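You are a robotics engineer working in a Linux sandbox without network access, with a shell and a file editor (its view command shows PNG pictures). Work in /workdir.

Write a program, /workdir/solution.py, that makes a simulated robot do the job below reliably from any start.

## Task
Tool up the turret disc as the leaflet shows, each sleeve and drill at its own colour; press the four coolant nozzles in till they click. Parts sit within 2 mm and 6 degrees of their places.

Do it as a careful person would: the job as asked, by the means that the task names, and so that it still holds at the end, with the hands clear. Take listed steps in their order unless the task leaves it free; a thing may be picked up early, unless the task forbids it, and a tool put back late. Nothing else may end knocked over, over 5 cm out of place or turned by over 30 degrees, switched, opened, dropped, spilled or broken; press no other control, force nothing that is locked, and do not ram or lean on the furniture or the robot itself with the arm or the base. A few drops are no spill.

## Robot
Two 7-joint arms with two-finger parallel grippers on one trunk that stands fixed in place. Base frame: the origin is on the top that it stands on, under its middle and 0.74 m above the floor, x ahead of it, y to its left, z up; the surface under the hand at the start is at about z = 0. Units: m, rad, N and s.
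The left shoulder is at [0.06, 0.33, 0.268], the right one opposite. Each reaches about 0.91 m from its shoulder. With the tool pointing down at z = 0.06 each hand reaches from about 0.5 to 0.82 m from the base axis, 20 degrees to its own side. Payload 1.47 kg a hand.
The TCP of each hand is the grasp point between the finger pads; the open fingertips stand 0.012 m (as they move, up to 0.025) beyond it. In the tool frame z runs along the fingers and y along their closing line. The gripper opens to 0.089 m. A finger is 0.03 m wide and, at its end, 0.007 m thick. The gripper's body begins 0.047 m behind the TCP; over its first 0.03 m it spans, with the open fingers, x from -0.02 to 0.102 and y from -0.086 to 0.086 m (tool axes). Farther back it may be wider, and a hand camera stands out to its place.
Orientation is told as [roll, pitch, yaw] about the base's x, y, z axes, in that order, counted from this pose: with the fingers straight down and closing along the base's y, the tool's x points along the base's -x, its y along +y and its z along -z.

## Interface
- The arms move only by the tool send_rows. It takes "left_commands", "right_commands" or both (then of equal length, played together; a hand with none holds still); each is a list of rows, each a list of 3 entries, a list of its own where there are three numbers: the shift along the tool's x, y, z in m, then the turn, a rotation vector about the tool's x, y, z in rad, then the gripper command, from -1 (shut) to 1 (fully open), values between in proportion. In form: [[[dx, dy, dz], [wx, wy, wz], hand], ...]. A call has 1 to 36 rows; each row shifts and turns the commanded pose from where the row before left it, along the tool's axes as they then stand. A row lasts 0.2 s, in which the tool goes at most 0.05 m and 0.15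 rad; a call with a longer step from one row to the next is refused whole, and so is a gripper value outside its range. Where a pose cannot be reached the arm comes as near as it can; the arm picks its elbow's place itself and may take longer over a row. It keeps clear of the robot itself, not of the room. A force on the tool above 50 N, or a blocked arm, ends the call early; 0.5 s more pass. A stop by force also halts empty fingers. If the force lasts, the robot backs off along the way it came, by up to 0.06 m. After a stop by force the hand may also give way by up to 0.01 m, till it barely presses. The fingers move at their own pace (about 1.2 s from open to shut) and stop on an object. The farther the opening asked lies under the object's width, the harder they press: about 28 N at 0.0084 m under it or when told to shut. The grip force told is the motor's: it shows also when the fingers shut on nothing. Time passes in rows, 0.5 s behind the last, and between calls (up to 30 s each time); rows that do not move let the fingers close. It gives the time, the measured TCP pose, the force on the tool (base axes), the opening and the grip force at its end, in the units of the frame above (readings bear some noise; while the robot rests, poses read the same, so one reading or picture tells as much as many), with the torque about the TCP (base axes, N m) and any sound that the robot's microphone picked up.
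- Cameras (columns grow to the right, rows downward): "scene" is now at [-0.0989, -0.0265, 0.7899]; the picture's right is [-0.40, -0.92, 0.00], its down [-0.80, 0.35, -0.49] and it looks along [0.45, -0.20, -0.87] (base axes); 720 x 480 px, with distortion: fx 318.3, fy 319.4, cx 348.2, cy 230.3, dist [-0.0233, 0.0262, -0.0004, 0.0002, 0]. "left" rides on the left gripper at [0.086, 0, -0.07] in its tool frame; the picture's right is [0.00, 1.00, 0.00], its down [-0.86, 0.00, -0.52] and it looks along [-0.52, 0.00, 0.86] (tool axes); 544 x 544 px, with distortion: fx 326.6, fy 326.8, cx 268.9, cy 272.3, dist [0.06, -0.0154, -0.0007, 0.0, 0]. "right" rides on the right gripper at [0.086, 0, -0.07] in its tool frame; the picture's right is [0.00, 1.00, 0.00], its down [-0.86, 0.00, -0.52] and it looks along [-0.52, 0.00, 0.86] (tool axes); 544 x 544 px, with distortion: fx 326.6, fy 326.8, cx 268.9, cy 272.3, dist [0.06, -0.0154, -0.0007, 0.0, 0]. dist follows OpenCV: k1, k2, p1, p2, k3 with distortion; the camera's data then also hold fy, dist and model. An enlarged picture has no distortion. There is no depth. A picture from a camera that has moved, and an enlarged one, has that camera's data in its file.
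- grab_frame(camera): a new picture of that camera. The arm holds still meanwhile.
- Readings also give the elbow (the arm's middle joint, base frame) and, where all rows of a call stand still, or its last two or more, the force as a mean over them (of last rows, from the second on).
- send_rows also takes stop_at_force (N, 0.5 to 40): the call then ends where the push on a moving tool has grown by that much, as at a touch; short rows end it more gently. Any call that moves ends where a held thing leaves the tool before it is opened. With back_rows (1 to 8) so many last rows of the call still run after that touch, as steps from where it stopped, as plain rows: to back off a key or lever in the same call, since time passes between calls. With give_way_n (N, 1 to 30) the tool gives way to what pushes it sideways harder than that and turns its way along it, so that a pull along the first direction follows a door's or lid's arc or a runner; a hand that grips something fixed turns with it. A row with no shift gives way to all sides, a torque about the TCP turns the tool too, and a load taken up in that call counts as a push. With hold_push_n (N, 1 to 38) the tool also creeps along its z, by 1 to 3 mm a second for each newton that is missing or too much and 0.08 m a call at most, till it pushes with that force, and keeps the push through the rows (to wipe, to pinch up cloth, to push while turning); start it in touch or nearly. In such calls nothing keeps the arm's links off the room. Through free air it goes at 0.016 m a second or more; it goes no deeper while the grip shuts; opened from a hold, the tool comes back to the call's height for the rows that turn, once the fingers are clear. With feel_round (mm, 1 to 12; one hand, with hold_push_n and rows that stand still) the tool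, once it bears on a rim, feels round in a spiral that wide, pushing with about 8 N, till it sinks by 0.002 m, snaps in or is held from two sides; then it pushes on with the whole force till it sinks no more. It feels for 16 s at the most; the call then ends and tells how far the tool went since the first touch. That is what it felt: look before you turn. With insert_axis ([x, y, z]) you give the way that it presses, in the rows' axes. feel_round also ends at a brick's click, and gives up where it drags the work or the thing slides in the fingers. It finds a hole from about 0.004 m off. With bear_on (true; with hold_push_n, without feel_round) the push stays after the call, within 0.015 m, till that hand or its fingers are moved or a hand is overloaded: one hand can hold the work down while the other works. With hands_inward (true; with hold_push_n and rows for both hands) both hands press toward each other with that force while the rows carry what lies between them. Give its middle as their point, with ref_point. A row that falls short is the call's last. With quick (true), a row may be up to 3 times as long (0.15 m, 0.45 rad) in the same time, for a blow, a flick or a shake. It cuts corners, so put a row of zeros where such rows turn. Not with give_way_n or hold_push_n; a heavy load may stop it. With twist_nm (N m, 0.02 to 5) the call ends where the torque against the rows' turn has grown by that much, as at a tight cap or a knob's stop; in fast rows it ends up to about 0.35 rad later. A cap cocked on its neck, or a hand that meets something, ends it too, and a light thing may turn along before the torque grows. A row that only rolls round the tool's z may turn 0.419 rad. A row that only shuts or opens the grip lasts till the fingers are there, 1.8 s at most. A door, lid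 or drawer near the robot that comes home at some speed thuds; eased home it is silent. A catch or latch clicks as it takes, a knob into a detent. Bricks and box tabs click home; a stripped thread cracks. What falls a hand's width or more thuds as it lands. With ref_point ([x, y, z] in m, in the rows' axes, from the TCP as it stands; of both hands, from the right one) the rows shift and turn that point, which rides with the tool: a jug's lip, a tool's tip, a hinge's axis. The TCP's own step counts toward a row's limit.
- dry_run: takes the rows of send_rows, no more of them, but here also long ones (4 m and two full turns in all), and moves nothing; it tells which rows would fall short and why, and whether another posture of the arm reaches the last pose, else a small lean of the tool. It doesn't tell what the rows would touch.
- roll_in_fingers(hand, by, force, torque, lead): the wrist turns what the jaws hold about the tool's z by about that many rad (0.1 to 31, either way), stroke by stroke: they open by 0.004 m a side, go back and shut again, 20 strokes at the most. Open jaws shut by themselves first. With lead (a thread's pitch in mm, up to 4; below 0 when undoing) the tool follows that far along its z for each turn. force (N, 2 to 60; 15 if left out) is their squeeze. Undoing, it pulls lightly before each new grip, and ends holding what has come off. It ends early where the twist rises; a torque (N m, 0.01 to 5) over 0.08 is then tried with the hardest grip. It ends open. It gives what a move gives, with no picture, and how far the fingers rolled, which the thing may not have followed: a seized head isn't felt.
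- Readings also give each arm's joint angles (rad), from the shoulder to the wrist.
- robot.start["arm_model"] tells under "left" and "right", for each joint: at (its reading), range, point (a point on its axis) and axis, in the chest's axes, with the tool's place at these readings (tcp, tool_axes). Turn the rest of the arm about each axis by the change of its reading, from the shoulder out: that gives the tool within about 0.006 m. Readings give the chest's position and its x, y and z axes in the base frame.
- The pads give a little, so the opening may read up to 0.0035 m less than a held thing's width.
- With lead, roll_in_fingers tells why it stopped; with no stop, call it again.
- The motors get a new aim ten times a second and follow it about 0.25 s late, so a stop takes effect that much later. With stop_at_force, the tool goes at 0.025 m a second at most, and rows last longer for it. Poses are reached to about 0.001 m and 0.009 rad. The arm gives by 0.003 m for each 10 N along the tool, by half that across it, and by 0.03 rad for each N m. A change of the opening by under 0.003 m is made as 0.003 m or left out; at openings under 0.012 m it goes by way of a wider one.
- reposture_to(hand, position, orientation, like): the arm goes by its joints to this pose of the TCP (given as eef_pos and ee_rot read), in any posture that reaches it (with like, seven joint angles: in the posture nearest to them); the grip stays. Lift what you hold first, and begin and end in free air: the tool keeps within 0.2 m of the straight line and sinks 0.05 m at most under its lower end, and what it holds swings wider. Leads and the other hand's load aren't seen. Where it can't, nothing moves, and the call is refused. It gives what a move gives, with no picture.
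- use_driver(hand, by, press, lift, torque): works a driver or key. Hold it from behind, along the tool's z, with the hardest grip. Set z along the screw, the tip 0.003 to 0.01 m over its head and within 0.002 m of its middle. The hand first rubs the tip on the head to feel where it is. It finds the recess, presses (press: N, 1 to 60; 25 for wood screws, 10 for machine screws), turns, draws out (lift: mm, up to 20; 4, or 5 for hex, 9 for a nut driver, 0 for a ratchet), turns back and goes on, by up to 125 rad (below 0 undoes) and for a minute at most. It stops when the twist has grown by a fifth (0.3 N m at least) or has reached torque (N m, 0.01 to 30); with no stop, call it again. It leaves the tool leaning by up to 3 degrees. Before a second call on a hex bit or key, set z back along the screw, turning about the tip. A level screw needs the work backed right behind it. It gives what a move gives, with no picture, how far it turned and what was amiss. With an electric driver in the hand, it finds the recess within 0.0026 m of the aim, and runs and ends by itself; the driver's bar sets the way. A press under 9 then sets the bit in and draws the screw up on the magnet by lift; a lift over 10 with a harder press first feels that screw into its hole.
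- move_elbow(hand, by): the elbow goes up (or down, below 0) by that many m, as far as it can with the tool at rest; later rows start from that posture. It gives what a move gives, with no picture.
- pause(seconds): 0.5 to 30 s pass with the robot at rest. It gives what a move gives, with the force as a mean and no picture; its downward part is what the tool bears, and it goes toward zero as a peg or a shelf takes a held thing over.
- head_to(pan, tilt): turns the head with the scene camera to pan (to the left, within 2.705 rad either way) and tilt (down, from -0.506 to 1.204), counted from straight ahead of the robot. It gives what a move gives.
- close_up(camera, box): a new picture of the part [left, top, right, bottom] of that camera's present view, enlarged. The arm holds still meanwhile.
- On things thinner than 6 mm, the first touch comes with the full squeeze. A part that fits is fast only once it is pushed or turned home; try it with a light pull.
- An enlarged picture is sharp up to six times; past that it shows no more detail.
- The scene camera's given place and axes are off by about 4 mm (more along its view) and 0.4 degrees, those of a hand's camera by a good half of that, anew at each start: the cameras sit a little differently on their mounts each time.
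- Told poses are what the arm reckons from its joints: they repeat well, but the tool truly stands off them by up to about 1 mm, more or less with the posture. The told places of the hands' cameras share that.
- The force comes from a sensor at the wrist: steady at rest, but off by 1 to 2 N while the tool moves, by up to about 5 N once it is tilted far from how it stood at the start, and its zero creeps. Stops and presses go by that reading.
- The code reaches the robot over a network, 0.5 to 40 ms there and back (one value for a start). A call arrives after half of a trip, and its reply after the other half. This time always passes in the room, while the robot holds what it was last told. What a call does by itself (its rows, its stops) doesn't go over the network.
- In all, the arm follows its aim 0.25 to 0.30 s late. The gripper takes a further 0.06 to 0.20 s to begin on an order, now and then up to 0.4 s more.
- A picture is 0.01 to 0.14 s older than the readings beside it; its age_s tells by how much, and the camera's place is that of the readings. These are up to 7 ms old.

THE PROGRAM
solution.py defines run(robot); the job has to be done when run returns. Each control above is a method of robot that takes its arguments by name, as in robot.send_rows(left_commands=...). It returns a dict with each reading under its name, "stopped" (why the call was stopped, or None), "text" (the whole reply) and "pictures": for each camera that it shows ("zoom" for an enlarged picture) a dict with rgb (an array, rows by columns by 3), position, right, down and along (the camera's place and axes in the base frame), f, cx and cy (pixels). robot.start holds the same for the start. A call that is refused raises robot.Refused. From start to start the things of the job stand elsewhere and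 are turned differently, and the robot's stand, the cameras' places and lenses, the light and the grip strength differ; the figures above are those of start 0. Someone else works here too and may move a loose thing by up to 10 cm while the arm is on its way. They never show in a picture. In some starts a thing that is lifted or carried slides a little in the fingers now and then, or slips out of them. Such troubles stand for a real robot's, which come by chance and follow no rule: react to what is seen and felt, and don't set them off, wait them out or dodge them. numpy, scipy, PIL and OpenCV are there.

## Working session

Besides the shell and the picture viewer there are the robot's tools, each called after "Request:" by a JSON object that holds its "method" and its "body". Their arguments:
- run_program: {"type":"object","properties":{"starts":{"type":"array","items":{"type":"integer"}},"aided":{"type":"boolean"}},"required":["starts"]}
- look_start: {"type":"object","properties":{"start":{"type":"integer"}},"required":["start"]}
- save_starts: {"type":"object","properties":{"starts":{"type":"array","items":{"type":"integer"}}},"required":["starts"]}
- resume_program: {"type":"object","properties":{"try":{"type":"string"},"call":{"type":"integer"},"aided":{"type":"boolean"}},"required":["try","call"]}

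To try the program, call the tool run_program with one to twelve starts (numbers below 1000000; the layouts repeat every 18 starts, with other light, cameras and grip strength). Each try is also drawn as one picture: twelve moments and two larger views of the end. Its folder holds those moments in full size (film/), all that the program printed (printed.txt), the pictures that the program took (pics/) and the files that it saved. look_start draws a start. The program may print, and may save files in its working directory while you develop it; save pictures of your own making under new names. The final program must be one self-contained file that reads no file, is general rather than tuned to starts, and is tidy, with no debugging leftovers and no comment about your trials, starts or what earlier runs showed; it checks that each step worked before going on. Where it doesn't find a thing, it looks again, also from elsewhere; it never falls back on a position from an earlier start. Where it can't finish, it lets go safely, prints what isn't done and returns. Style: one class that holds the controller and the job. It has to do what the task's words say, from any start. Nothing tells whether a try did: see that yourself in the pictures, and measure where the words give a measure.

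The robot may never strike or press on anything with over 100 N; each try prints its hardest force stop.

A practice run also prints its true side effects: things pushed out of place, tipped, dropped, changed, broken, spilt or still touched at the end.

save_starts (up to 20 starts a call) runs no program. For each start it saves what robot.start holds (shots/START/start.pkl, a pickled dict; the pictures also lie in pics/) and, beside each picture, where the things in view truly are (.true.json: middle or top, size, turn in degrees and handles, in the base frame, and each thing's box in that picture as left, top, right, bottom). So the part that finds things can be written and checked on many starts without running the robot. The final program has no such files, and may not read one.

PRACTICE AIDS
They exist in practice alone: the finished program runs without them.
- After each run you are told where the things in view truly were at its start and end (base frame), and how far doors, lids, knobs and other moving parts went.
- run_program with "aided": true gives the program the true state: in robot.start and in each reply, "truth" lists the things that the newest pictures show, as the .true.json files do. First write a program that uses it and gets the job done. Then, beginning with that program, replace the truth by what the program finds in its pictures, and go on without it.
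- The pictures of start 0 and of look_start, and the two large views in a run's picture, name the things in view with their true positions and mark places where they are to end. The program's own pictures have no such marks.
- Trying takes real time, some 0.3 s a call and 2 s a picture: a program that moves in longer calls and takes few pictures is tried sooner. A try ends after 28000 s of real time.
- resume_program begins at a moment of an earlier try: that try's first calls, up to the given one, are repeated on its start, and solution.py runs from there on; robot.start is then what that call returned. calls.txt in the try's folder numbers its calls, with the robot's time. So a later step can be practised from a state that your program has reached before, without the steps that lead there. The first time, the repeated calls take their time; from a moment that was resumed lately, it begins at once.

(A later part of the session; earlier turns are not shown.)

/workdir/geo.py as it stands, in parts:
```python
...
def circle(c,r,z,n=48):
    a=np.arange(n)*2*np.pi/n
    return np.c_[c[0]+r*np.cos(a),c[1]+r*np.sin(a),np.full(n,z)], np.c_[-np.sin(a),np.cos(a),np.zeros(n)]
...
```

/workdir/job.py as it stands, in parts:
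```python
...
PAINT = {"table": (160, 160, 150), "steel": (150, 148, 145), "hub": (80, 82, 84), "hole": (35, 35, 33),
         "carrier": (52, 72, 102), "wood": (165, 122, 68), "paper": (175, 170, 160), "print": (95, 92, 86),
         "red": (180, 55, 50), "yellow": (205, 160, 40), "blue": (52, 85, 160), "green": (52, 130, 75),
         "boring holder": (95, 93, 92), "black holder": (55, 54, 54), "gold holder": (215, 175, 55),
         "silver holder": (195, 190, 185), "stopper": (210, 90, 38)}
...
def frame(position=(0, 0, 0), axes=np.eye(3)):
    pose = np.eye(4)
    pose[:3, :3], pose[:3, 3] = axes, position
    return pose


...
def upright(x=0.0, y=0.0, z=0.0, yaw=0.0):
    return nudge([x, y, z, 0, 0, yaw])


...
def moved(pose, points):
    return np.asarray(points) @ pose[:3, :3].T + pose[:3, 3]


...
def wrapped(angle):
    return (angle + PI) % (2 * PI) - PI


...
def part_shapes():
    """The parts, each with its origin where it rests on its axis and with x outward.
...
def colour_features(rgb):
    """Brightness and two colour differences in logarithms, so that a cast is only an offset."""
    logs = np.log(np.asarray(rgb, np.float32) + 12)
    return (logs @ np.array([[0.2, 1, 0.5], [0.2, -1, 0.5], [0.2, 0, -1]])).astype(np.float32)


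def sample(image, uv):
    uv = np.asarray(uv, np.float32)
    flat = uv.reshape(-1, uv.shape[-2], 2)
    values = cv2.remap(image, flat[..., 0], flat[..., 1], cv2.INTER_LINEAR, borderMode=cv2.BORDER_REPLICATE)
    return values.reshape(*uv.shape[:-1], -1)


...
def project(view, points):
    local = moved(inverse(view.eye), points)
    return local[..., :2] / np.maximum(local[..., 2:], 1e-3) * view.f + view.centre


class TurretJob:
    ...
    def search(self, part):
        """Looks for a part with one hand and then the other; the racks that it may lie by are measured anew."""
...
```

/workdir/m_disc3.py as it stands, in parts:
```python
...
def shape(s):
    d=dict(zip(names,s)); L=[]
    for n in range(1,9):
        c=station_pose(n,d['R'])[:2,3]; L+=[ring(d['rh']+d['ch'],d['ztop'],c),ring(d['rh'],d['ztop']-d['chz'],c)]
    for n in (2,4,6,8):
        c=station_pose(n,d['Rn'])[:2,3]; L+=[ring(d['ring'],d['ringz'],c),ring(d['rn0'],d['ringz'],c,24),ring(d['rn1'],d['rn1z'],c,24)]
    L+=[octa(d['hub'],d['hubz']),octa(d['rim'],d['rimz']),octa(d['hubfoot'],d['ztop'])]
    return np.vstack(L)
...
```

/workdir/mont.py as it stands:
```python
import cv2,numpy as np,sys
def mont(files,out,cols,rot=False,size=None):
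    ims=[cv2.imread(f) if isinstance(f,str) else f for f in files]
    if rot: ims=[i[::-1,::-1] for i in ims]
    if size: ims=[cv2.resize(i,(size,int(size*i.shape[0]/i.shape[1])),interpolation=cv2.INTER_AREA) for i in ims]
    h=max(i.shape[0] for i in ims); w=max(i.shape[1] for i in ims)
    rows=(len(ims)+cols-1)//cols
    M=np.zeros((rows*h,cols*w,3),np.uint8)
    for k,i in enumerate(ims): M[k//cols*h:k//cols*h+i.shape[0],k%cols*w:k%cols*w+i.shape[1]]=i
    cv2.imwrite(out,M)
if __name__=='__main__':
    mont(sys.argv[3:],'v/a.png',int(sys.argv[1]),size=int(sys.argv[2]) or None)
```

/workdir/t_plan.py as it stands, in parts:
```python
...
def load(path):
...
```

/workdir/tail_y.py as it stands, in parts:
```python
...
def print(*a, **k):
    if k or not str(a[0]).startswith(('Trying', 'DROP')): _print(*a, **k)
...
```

View /workdir/v/a.png

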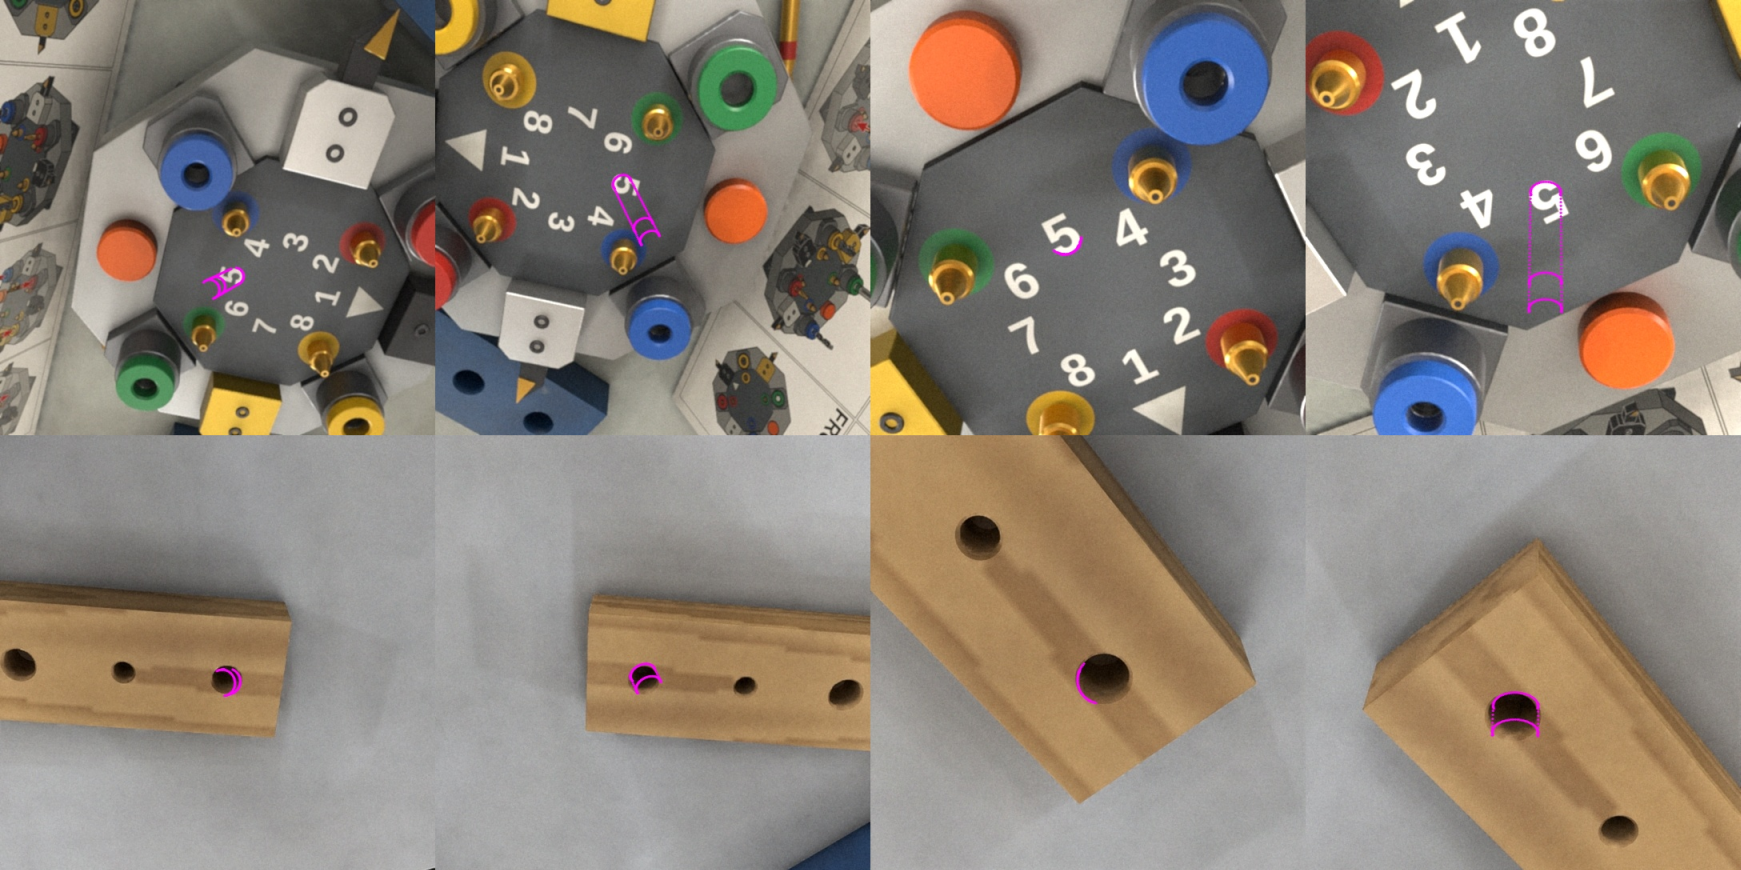

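```bash
cd /workdir && cat t_lost.py; cat t_find.py; cat tail_y.py
```

```text
"""where the lost part truly was, in an aided run: t_lost.py RUN LO HI KEY"""
import pickle,glob,numpy as np,sys
np.set_printoptions(suppress=True,precision=3,linewidth=200)
run,lo,hi,key=sys.argv[1],int(sys.argv[2]),int(sys.argv[3]),sys.argv[4]
seen=set()
for f in sorted(glob.glob(f'runs/{run}/search_*.pkl'),key=lambda f:int(f.split('_')[-1][:-4])):
    n=int(f.split('_')[-1][:-4])
    if not lo<=n<=hi: continue
    d=pickle.load(open(f,'rb'))
    if not seen: print(run,'last',d['last'][:3,3], 'leaflet',d['fixtures'].get('leaflet',np.eye(4))[:2,3])
    seen.add(0)
    t=d['truth']
    items=[x for v in t.values() for x in v] if isinstance(t,dict) else t
    for x in items:
        if isinstance(x,dict) and key in x.get('name',''):
            p=next(v for k,v in x.items() if isinstance(v,list) and len(v)==3)
            k=(x['name'],tuple(np.round(p,2)))
            if k not in seen: seen.add(k); print('  ',n,d['place'],x['name'],p)
"""offline: the finder's first stage (and second where recorded) on recorded searches"""
from t_plan import *
def prep(d):
    V=[Record(**v) for v in d['views']]
    for v in V: v.rgb=v.rgb.astype(np.float32); v.image=cv2.GaussianBlur(v.rgb,(0,0),0.7)*(120/max(np.percentile(v.rgb,75),20))
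    return V
class F(TurretJob):
    def unwind(s): pass
    def views_of(s,*a): return s.V.pop(0) if s.V else []
    def note(s,*w):
        if w[0] in('spotted','confirmed'): s.out.append(w)
if __name__=='__main__':
  for path in sys.argv[1:]:
    j,part,d=load(path); j.__class__=F; V=prep(d); j.V=[V[:2],V[2:4]]; j.out=[]
    slot=part.home.pose@part.slot
    if len(V)<2 or d['pose'] is not None and np.linalg.norm((d['pose']-slot)[:3,3])<0.003: continue
    t=time.time(); pose=j.spot_part(part,d['place'])
    s=' '.join(f"{w[0][:4]} {w[-3 if w[0]=='spotted' else 1]:.2f}/{w[-2 if w[0]=='spotted' else 2]:.2f}" for w in j.out)
    at=j.out[0][-1][:3] if j.out else None
    m=lambda p: moved(p,part.shape.middle)
    print(path[5:-4].replace('search_',''),part.name,s,at,'old',None if d['pose'] is None else d['pose'][:3,3],
          'diff',None if pose is None or d['pose'] is None else (round(np.linalg.norm(m(pose)-m(d['pose']))*1000,1),round(pose[:3,2]@d['pose'][:3,2],2)),'t',round(time.time()-t),flush=True)

# ---- practice only: lets parts fall and shifts the belief of racks, to try the recovery
P_FOOL, P_NEAR, P_CARRY = 0.0, 0.1, 0.2
def _take(self, part, grasp):
    rng = self.rng
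    if part.on is part.home and not hasattr(part, 'fate'):
        part.fate = rng.choice(['fool', 'near', 'carry', ''], p=[P_FOOL, P_NEAR, P_CARRY, 1 - P_FOOL - P_NEAR - P_CARRY])
        if part.fate == 'fool':
            a, d = rng.uniform(0, 2 * PI), rng.uniform(0.01, 0.1)
            if rng.random() < 0.4: a = PI / 2 * rng.choice([-1, 1])
            pose = part.home.pose @ upright(d * np.cos(a), d * np.sin(a), 0, rng.normal(0, 0.15) * (rng.random() < 0.5))
            hover = backed(pose @ inverse(part.home.pose) @ part.pose @ grasp, self.hover_height(part))
            if self.clearance([hover], self.outline(part.grip.gap)) > 0.005 and self.strain(hover, self.hand) < np.inf:
                self.note("FOOL", part.name, np.round(step_of(inverse(part.home.pose) @ pose), 3))
                self.relocate(part.home, pose)
    return TurretJob.take_hold(self, part, grasp)
def _pick(self, part, grasp):
    rng = self.rng
    take = self.take_hold(part, grasp); self.held, part.on = part, None
    if getattr(part, 'fate', '') != 'near':
        return self.follow(self.straight(take, raised(take, 0.04), 0.008) + [raised(take, self.hover_height(part))])
    part.fate = ''
    lift = max(part.shape.stem, 0.026 * ("drill" in part.name))
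    a, d = rng.uniform(0, 2 * PI), rng.uniform(0.002, 0.008)
    goal = upright(d * np.cos(a), d * np.sin(a), lift + rng.uniform(0.004, 0.035)) @ take @ nudge([0, 0, 0, *rng.normal(0, 0.05, 2), 0])
    self.follow(self.straight(take, raised(take, lift + 0.003), 0.008) + self.straight(raised(take, lift + 0.003), goal))
    self.set_opening(part.grip.width + 0.015); self.stay(2)
    self.opening[self.hand] = 0
    self.send(self.straight(goal, raised(goal, 0.04), 0.04))
    self.in_hand = inverse(self.tool()) @ goal @ self.in_hand
    self.check_hold("left the tool")
def _put(self, fixture, local):
    part = self.held
    if getattr(part, 'fate', '') == 'carry':
        part.fate = ''
        goal = raised(fixture.pose @ local @ inverse(self.in_hand), self.hover_height(part))
        poses = next(self.routes(self.polar_now(), self.polar(goal), self.outline(self.width(), part, self.in_hand)), None)
        if poses and self.in_reach(poses):
            k = self.rng.integers(1, len(poses)); poses = poses + [poses[-1]] * 3
            rows = self.rows_through(poses[:k + 3][:36]); rows = rows[self.hand + '_commands']
            for row in rows[-3:]: row[2] = float(2 * (part.grip.width + 0.02) / OPEN - 1)
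            self.readings = self.robot.send_rows(**{self.hand + '_commands': rows}); self.aim[self.hand] = self.tool()
            self.set_opening(part.grip.width + 0.02)
            self.check_hold("left the tool")
    return TurretJob.put(self, fixture, local)
def _step(self, step):
    while step:
        try:
            TurretJob.do_step(self, step)
        except Lost as lost:
            self.note("LOST", lost); print("LOST", lost)
            if self.held: self.let_go()
            name, local = step.pop(0)
            bad = [p for p in self.parts if p.pose is None] or [p for p in self.parts if p.name == name and p.on is None]
            for p in bad: p.name = 'junk'
            self.parts = [p for p in self.parts if p.pose is not None]
            if name == 'boring holder' or 'sleeve' in name:
                for s in self.todo:
                    if s is not step: s[:] = [x for x in s if np.abs(x[1][:2, 3] - local[:2, 3]).max() > 0.001]
def _steps(self):
    self.rng = np.random.default_rng(int(self.robot.start['pictures']['right']['rgb'].astype(int).sum()))
    return TurretJob.steps()
_print = print
def print(*a, **k):
    if k or not str(a[0]).startswith(('Trying', 'DROP')): _print(*a, **k)
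DevJob.take_hold, DevJob.pick, DevJob.put, DevJob.do_step, DevJob.steps = _take, _pick, _put, _step, _steps
```

```bash
cd /workdir && python3 t_lost.py 039_start31 25 190 nozzle; python3 t_lost.py 039_start31 370 490 boring; python3 t_lost.py 039_start32 18 165 nozzle; python3 t_lost.py 039_start36 240 385 boring; python3 t_lost.py 039_start39 115 250 "red red"; ls runs/039_start31/film | tail -3
```

```text
039_start31 last [ 0.312 -0.183  0.138] leaflet [ 0.629 -0.167]
   28 [ 0.35  -0.617] coolant nozzle [0.312, -0.258, 0.088]
   28 [ 0.35  -0.617] coolant nozzle [0.283, -0.159, 0.026]
039_start31 last [ 0.414 -0.211  0.165] leaflet [ 0.629 -0.167]
   371 [ 0.414 -0.211] boring holder [0.283, -0.153, 0.071]
   371 [ 0.414 -0.211] boring holder [0.283, -0.287, 0.071]
   371 [ 0.414 -0.211] boring holder [0.417, -0.287, 0.071]
   371 [ 0.414 -0.211] boring holder [0.538, -0.04, 0.023]
039_start32 last [ 0.313 -0.257  0.137] leaflet [ 0.646 -0.23 ]
039_start36 last [ 0.414 -0.155  0.136] leaflet [ 0.598 -0.305]
   257 [ 0.414 -0.155] boring holder [0.283, -0.153, 0.071]
   257 [ 0.414 -0.155] boring holder [0.283, -0.287, 0.071]
   257 [ 0.414 -0.155] boring holder [0.417, -0.287, 0.071]
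   257 [ 0.414 -0.155] boring holder [0.527, -0.06, 0.021]
039_start39 last [ 0.375 -0.346  0.167] leaflet [ 0.647 -0.242]
   116 [ 0.375 -0.346] red reducing sleeve [0.465, -0.298, 0.015]
09_5123s.png
10_6327s.png
11_7277s.png
```

```bash
cd /workdir && cat > t_miss.py <<'E'
import pickle,glob,numpy as np,sys,cv2
from job import *
rows=[]
for run,lo,hi,p in (('039_start31',370,490,(0.538,-0.04,0.023)),('039_start36',240,385,(0.527,-0.06,0.021)),('039_start39',115,250,(0.465,-0.298,0.015))):
    c=[]
    for f in glob.glob(f'runs/{run}/search_*.pkl'):
        n=int(f.split('_')[-1][:-4])
        if lo<=n<=hi:
            d=pickle.load(open(f,'rb')); c.append((np.linalg.norm(d['place']-p[:2]),n,d))
    c.sort(key=lambda x:x[0]); ims=[]
    for dist,n,d in c[:2]:
        print(run,n,round(dist,3),len(d['views']))
        for v in d['views'][:2]:
            im=v['rgb'][:,:,::-1].copy(); u,w=project(Record(**v),np.array([p]))[0]; cv2.circle(im,(int(u),int(w)),70,(255,0,255),1); cv2.putText(im,f'{n} {dist:.3f}',(5,20),0,0.7,(0,255,255),2); ims.append(cv2.resize(im,(400,400),interpolation=cv2.INTER_AREA))
    ims+=[np.zeros((400,400,3),np.uint8)]*(4-len(ims)); rows.append(np.hstack(ims))
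cv2.imwrite('v/a.png',np.vstack(rows))
E
python3 t_miss.py
```

```text
039_start31 480 0.039 2
039_start31 418 0.039 2
039_start36 354 0.03 2
039_start36 281 0.03 2
039_start39 137 0.037 2
039_start39 215 0.037 2
```

View /workdir/v/a.png

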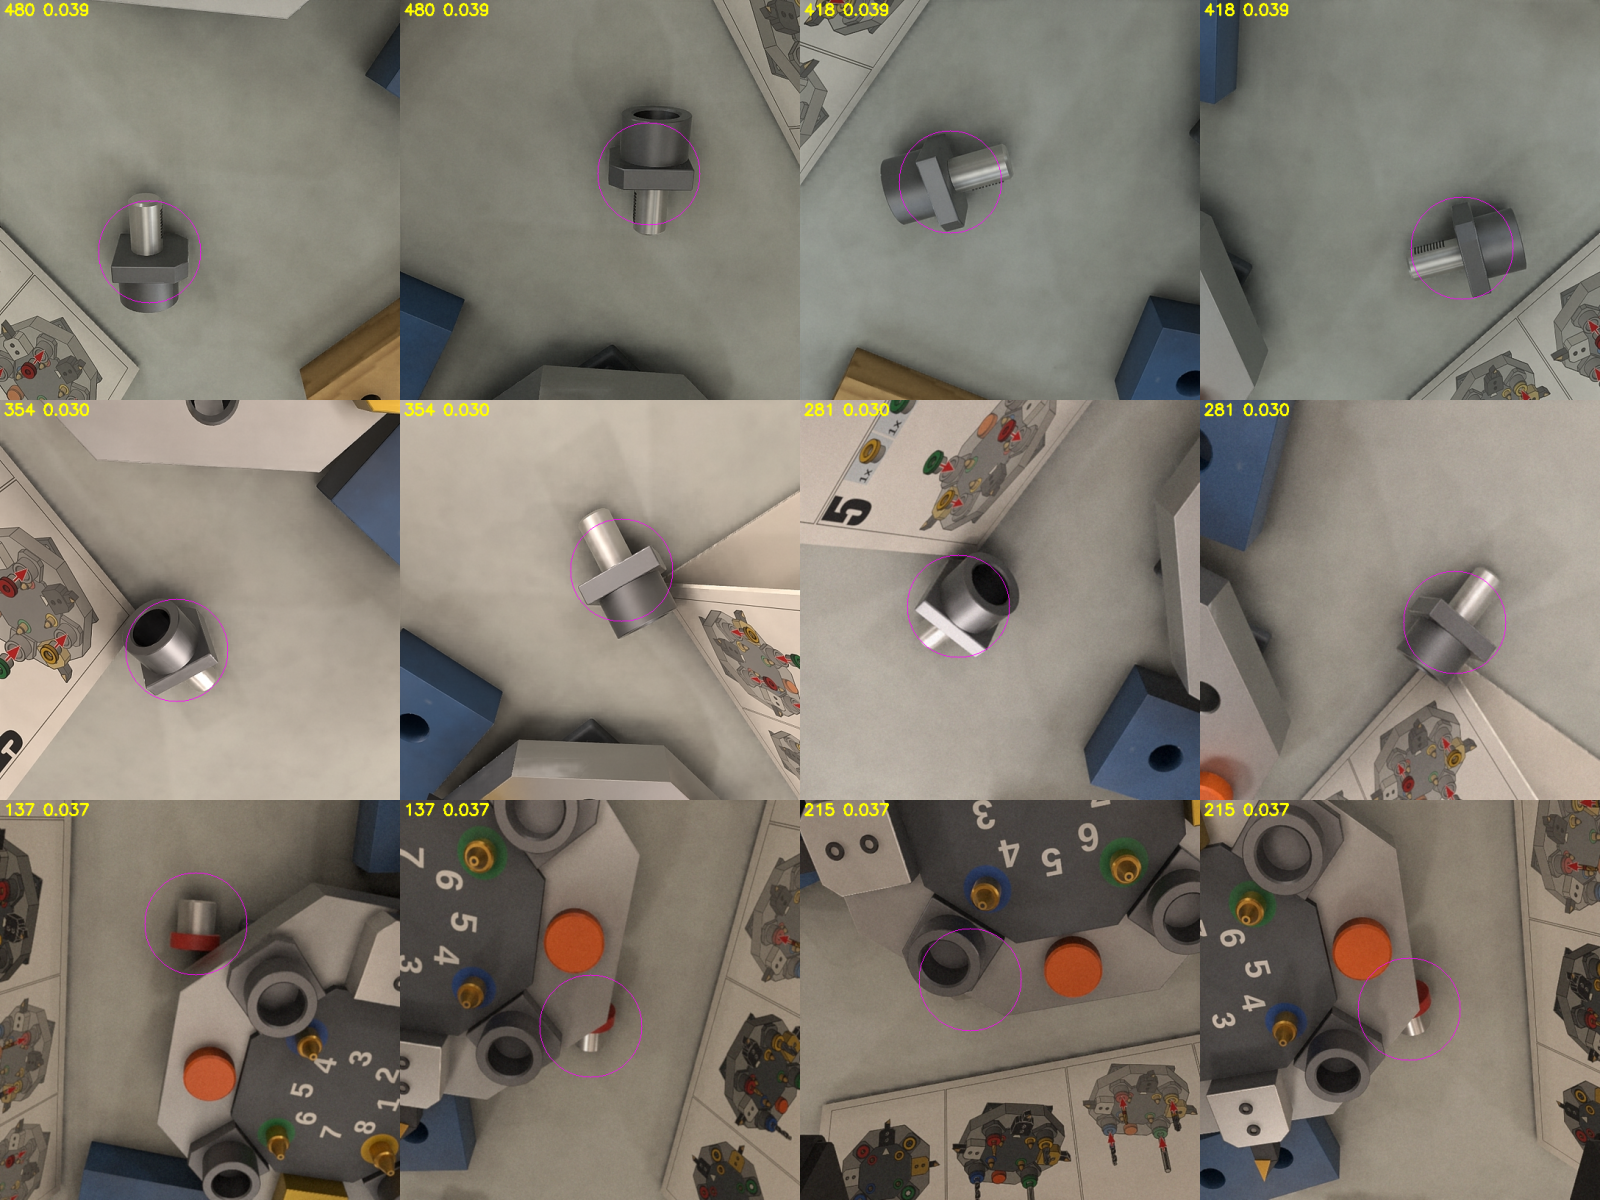

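```bash
cd /workdir && grep -h "v480\]\|v418\]" runs/039_start31/log.txt | cut -c1-150; grep -h "v354\]\|v281\]" runs/039_start36/log.txt | cut -c1-150; python3 - <<'E'
import glob,re,json
for n in range(18):
    t=[]
    for f in glob.glob(f'shots/{n}/pics/*.true.json'):
        d=json.load(open(f)); items=d if isinstance(d,list) else [x for v in d.values() if isinstance(v,list) for x in v]
        t+=[{k:v for k,v in x.items() if k in('middle','size','turn','top','turn_deg')} for x in items if isinstance(x,dict) and re.search('leaf|sheet|stand',x.get('name',''))]
    o=[]
    for d in glob.glob('runs/034*')+glob.glob('runs/040*'):
        if int(d.split('start')[1])%18==n:
            l=[l for l in open(d+'/log.txt') if '] leaflet' in l][0]; v=l.split('leaflet')[1].replace('[',' ').replace(']',' ').split(); o.append((d[-2:],v[0][:4],v[1],v[2],v[6]))
    print(n,t[:1],o)
E
```

```text
[4757s c1569 v418] spotted boring holder [ 0.499 -0.041  0.05 ] -0.0 0.0 [ 0.414 -0.211  0.165 -0.003 -0.003  0.383]
[5939s c1779 v480] spotted boring holder [ 0.499 -0.041  0.05 ] -0.0 0.0 [ 0.414 -0.211  0.165 -0.003 -0.003  0.383]
[2889s c1105 v281] spotted boring holder [ 0.499 -0.07   0.05 ] -0.0 0.0 [ 0.414 -0.155  0.136 -0.003  0.002  0.789]
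[4331s c1329 v354] spotted boring holder [ 0.499 -0.07   0.05 ] 0.01 0.37 [ 0.527 -0.064  0.021 -0.153 -1.296  2.6  ]
0 [] [('36', '0.61', '0.596', '-0.301', '-1.631')]
1 [] [('37', '0.68', '0.525', '0.091', '-0.743')]
2 [] [('38', '0.54', '0.574', '-0.208', '-1.631')]
3 [] [('39', '0.56', '0.647', '-0.242', '-1.526')]
4 [] [('40', '0.51', '0.598', '-0.167', '-1.666')]
5 [] [('41', '0.53', '0.594', '-0.153', '-1.511')]
6 [] [('42', '0.64', '0.598', '-0.321', '-1.571')]
7 [{'size': [0.42, 0.193, 0.265]}] [('43', '0.53', '0.636', '-0.128', '-1.526')]
8 [] [('44', '0.55', '0.619', '-0.215', '-1.511')]
9 [] [('45', '0.63', '0.609', '-0.307', '-1.571')]
10 [] [('46', '0.64', '0.643', '-0.191', '-1.616')]
11 [] [('47', '0.63', '0.605', '-0.318', '-1.336')]
12 [] [('30', '0.60', '0.64', '-0.273', '-1.491'), ('48', '0.59', '0.646', '-0.267', '-1.511')]
13 [] [('31', '0.49', '0.627', '-0.168', '-1.556'), ('49', '0.50', '0.63', '-0.178', '-1.586')]
14 [] [('32', '0.56', '0.65', '-0.231', '-1.556'), ('50', '0.54', '0.653', '-0.228', '-1.571')]
15 [] [('33', '0.51', '0.633', '-0.189', '-1.506'), ('51', '0.52', '0.635', '-0.195', '-1.526')]
16 [] [('34', '0.60', '0.622', '-0.272', '-1.381'), ('52', '0.59', '0.628', '-0.269', '-1.401')]
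17 [] [('35', '0.54', '0.645', '-0.213', '-1.511'), ('53', '0.53', '0.645', '-0.217', '-1.526')]
```

```bash
cd /workdir && grep -l "0.193" shots/*/pics/*.true.json; python3 - <<'E'
import glob,json,pickle,re
for f in glob.glob('shots/7/pics/*.true.json'):
    d=json.load(open(f)); items=d if isinstance(d,list) else [x for v in d.values() if isinstance(v,list) for x in v]
    print([x for x in items if isinstance(x,dict) and x.get('size',[0])[0]==0.42])
for run in sorted(glob.glob('runs/039*')):
    for f in sorted(glob.glob(run+'/search_*.pkl'))[::3]:
        d=pickle.load(open(f,'rb')); t=d['truth']; items=[x for v in t.values() for x in v] if isinstance(t,dict) else t
        x=[x for x in items if isinstance(x,dict) and x.get('size',[0])[0]==0.42]
        if x: print(run,{k:v for k,v in x[0].items() if k not in('name','box','size')},d['fixtures']['leaflet'][:2,3]); break
E
cat t_survey.py; cat t_plan.py | head -20
```

```text
shots/7/pics/000_left.true.json
shots/7/pics/000_right.true.json
shots/7/pics/000_scene.true.json
[{'name': 'leaflet', 'centre': [0.628, -0.131, 0.133], 'size': [0.42, 0.193, 0.265], 'yaw': -90.0, 'tilt': 0, 'foot_top_z': [0.0, 0.265], 'box': [341, 203, 394, 250]}]
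[{'name': 'leaflet', 'centre': [0.628, -0.131, 0.133], 'size': [0.42, 0.193, 0.265], 'yaw': -90.0, 'tilt': 0, 'foot_top_z': [0.0, 0.265], 'box': [489, 392, 547, 461]}]
[{'name': 'leaflet', 'centre': [0.628, -0.131, 0.133], 'size': [0.42, 0.193, 0.265], 'yaw': -90.0, 'tilt': 0, 'foot_top_z': [0.0, 0.265], 'box': [-11, 217, 386, 529]}]
import sys,time,pickle; from job import *
import geo
class Fake:
    def __init__(s,n): s.start=pickle.load(open(f'shots/{n}/start.pkl','rb'))
def mkview(pic):
    p,A=geo.frame(pic); K=np.array([[pic['f'],0,pic['cx']],[0,pic['f'],pic['cy']],[0,0,1]])
    rgb=cv2.undistort(pic['rgb'],K,pic['dist']).astype(np.float32)
    return Record(eye=frame(p,A),f=pic['f'],centre=np.array([pic['cx'],pic['cy']]),rgb=rgb)
if __name__=='__main__':
  for s in (1,2):
    j=TurretJob(Fake(s)); V=[mkview(geo.load(f'runs/006_start{s}/{n}.pkl')) for n in ('L0','R0','R1','R2')]
    for name in ["disc", "rack", "block", *CARRIERS]:
        t=time.time(); r=[j.spot_fixture(v,name) for v in V]
        print(name,[(round(a,2),*np.round(step_of(b),3)[[0,1,5]].tolist()) for a,b in r],round(time.time()-t,1))
        j.stock(name,max(r,key=lambda m:m[0])[1])
    t=time.time(); a,b=j.spot_leaflet(V); print(a,step_of(b).round(3),time.time()-t)
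"""offline: planner on recorded fallen poses"""
from smoke import *
import time
np.set_printoptions(suppress=True,linewidth=200,precision=3)
def load(path):
    d=pickle.load(open(path,'rb')); f=Fake(); j=S(f); f.job=j
    for k,p in d['fixtures'].items(): j.stock(k,p)
    j.parts=[]
    for name,pose,home,slot,on in d['parts']:
        name='gold holder' if name=='junk' else name
        j.parts.append(Record(name=name,shape=j.shapes[name],pose=pose,home=j.fixtures[home],slot=slot,on=j.fixtures.get(on),seat=None,last=None,grip=None,failed=[],graze=0,laid=[]))
    j.free_spots=d['free']; j.calibrated=set(HANDS)
    for f in j.fixtures.values(): f.inspected=True
    part=j.parts[d['index']]; part.last=d['last']
    return j,part,d
if __name__=='__main__':
  for path in sys.argv[1:]:
    j,part,d=load(path)
    if d['pose'] is None: continue
    part.pose=d['pose']
```

```bash
cd /workdir && ls runs/040_start49/pics | head -20; ls runs/040_start49/pics | wc -l; cat runs/040_start49/pics/$(ls runs/040_start49/pics | grep "zoom.*json" | head -1) | head -c 900; du -sh runs; df -h . | tail -1
```

```text
000_left.json
000_left.png
000_right.json
000_right.png
000_scene.json
000_scene.png
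006_zoom.json
006_zoom.png
011_zoom.json
011_zoom.png
014_zoom.json
014_zoom.png
016_zoom.json
016_zoom.png
022_zoom.json
022_zoom.png
027_zoom.json
027_zoom.png
030_zoom.json
030_zoom.png
240
{"position": [0.368, 0.0349, 0.5458], "right": [-0.8245, 0.5658, -0.0018], "down": [0.5324, 0.777, 0.3357], "along": [0.1914, 0.2759, -0.942], "f": 337.3, "cx": 268.9, "cy": 271.7, "age_s": 0.049}9.0G	runs
/dev/vda        252G   11G   71G  13% /
```

```bash
cd /workdir && cat > t_leaf.py <<'E'
import glob,json,sys,re
from job import *
from mont import mont
def views(d,k=4):
    V=[]
    for f in sorted(glob.glob(d+'/pics/0*_zoom.json'))[:k]:
        p=json.load(open(f)); rgb=cv2.imread(f[:-4]+'png')[:,:,::-1].astype(np.float32)
        V.append(Record(eye=frame(p['position'],np.transpose([p[k] for k in('right','down','along')])),f=p['f'],centre=np.array([p['cx'],p['cy']]),rgb=rgb))
    return V
def logged(d):
    v=[l for l in open(d+'/log.txt') if '] leaflet' in l][0].split('leaflet')[1].replace('[',' ').replace(']',' ').split()
    return upright(float(v[1]),float(v[2]),0,float(v[6]))
C=np.array([(-.21,-.097,0),(.21,-.097,0),(.21,-.053,.265),(-.21,-.053,.265)])
def pic(V,pose,tag,size=380):
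    v=min(V,key=lambda v:np.linalg.norm(project(v,moved(pose,[(0,-.09,.06)]))[0]-(272,200)))
    im=np.ascontiguousarray(v.rgb[:,:,::-1].astype(np.uint8)); cv2.polylines(im,[project(v,moved(pose,C)).astype(np.int32)],True,(255,0,255),2); cv2.putText(im,tag,(5,30),0,1,(0,255,255),2)
    return cv2.resize(im,(size,size),interpolation=cv2.INTER_AREA)
if __name__=='__main__':
    D=[f'runs/034_start{n}' for n in range(36,42)]+sorted(glob.glob('runs/040*'))
    mont([pic(views(d),logged(d),d[-2:],320) for d in D],'v/a.png',6)
E
grep -n "stand = " job.py; python3 t_leaf.py
```

```text
256:    stand = [(x, y, z) for x in (-0.21, 0.21) for y, z in ((-0.097, 0), (0.097, 0), (0.053, 0.265), (0.058, 0.265))]
```

View /workdir/v/a.png

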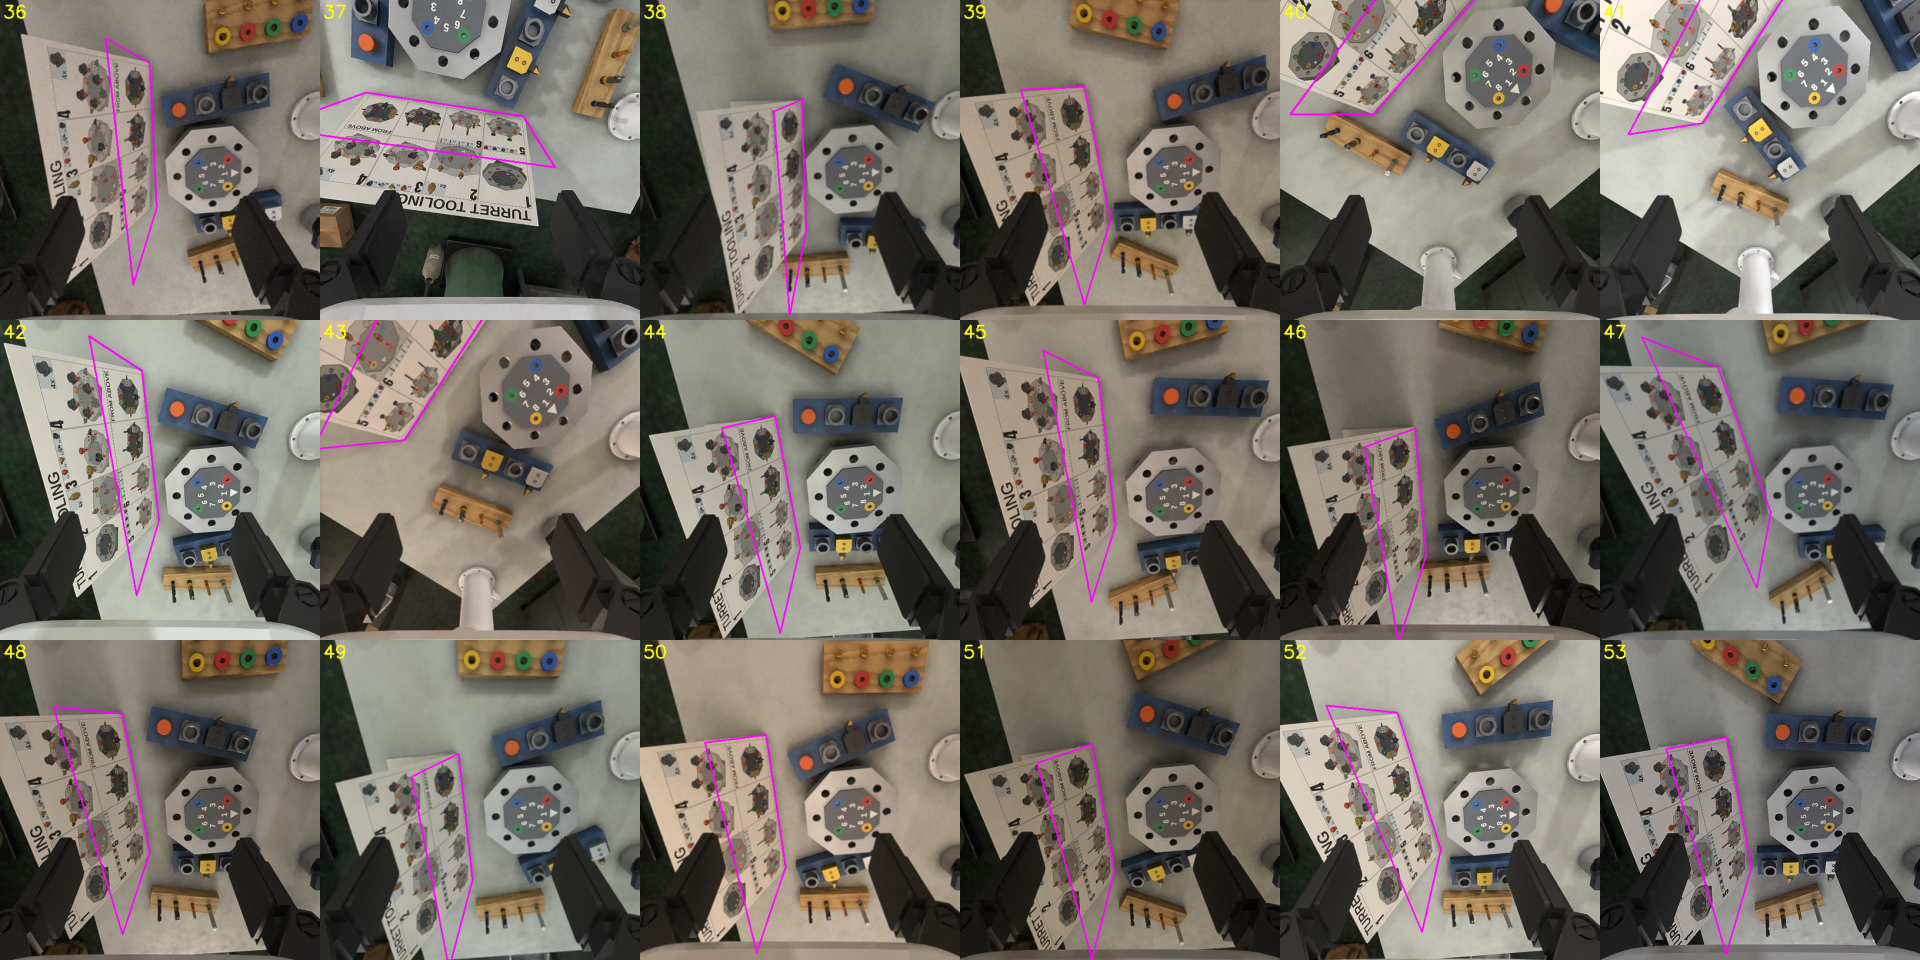

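```bash
cd /workdir && cat > t_band.py <<'E'
from t_find import *
import glob
def band(view,pose,shape,z):
    toward=moved(inverse(pose),view.eye[:3,3])[:2]; toward*=shape.turned[0][0]/np.linalg.norm(toward)
    f=colour_features(view.rgb); grey=np.median(f[f[...,0]>np.percentile(f[...,0],70)],axis=0)
    return (np.median(sample(f,project(view,moved(pose,[(*toward,z+d) for d in(-0.001,0,0.001)]))),axis=0)-grey)[1:]
S_=part_shapes()
for f in sorted(glob.glob('runs/03[3-9]*/search_*.pkl')+glob.glob('runs/04*/search_*.pkl')):
    import os
    if os.path.getsize(f)<3e6: continue
    d=pickle.load(open(f,'rb')); name=d['parts'][d['index']][0]
    if 'drill' not in name or d['pose'] is None: continue
    V=[Record(**v) for v in d['views']][2:]; w=colour_features(PAINT[name.split()[0]])[1:]
    T=[band(v,d['pose'],S_[name],0.043) for v in V]; U=[band(v,d['pose'],S_[name],0.033) for v in V]
    print(f[5:-4].replace('search_','').replace('start',''),name[:3],'up %.2f'%d['pose'][2,2],'along',[round(float(t@w/(w@w)),2) for t in T],'ang',[round(float(wrapped(np.arctan2(*t)-np.arctan2(*w))),2) for t in T],'diff',[round(float(np.linalg.norm(t-u)),2) for t,u in zip(T,U)])
E
python3 t_band.py
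```

```text
033_11/393 gre up -0.02 along [0.81, 0.61] ang [-0.0, 0.06] diff [0.68, 0.52]
033_11/398 gre up 0.02 along [0.96, 0.76] ang [-0.06, 0.02] diff [0.8, 0.63]
033_14/1205 blu up 0.01 along [0.84, 0.87] ang [-0.05, -0.02] diff [0.74, 0.74]
033_16/176 red up 1.00 along [0.94, 0.89] ang [-0.1, -0.1] diff [0.66, 0.62]
033_16/215 gre up 1.00 along [1.09, 1.04] ang [-0.2, -0.21] diff [0.77, 0.74]
033_6/399 red up 0.90 along [0.03, 0.02] ang [0.16, -0.19] diff [0.12, 0.01]
039_31/596 red up 0.01 along [0.69, 0.73] ang [0.02, 0.03] diff [0.62, 0.64]
039_33/1097 gre up 0.92 along [0.31, -0.04] ang [-1.22, -2.24] diff [0.01, 0.03]
039_33/1129 gre up 1.00 along [0.88, 0.9] ang [-0.06, -0.03] diff [0.02, 0.01]
039_33/1269 gre up 1.00 along [0.79, 0.92] ang [-0.02, -0.06] diff [0.05, 0.04]
039_33/184 blu up -0.01 along [0.79, 0.83] ang [-0.06, -0.05] diff [0.69, 0.68]
039_33/189 blu up 0.00 along [0.86, 0.89] ang [-0.03, -0.02] diff [0.76, 0.75]
039_33/298 gre up 0.89 along [-0.24, -0.32] ang [1.9, 1.99] diff [0.01, 0.14]
039_33/379 gre up 0.91 along [-0.19, -0.24] ang [1.93, 1.99] diff [0.01, 0.04]
039_33/484 gre up 0.92 along [-0.23, -0.22] ang [1.96, 1.94] diff [0.01, 0.05]
039_33/564 gre up 0.90 along [-0.24, -0.28] ang [1.92, 1.95] diff [0.01, 0.11]
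039_33/651 gre up 0.92 along [-0.2, -0.16] ang [1.92, 1.87] diff [0.01, 0.02]
039_33/745 gre up 0.89 along [-0.21, -0.35] ang [1.92, 1.99] diff [0.03, 0.21]
039_33/819 gre up 0.89 along [-0.25, -0.27] ang [1.91, 1.96] diff [0.02, 0.09]
039_33/893 gre up 0.91 along [-0.2, -0.2] ang [1.93, 1.92] diff [0.01, 0.01]
039_33/987 gre up 0.92 along [-0.32, -0.2] ang [1.97, 1.91] diff [0.2, 0.04]
039_35/484 gre up 0.96 along [0.85, 0.47] ang [0.12, 0.55] diff [0.85, 0.53]
039_36/413 red up 0.01 along [0.78, 0.8] ang [0.04, 0.06] diff [0.71, 0.76]
039_38/193 red up 0.90 along [-0.04, -0.06] ang [2.93, 2.64] diff [0.0, 0.01]
039_38/352 red up 0.89 along [0.23, -0.02] ang [-1.19, 2.87] diff [0.81, 0.0]
039_38/382 red up 0.92 along [0.0, -0.02] ang [-0.92, 2.76] diff [0.09, 0.0]
039_38/401 red up 0.93 along [-0.01, 0.67] ang [1.76, -0.72] diff [0.06, 0.05]
039_38/445 red up -0.02 along [0.5, 0.46] ang [-0.76, -0.78] diff [0.02, 0.01]
039_38/450 red up -0.01 along [0.51, 0.45] ang [-0.75, -0.78] diff [0.02, 0.02]
039_38/476 red up -0.00 along [0.85, 0.86] ang [0.03, 0.02] diff [0.73, 0.71]
```

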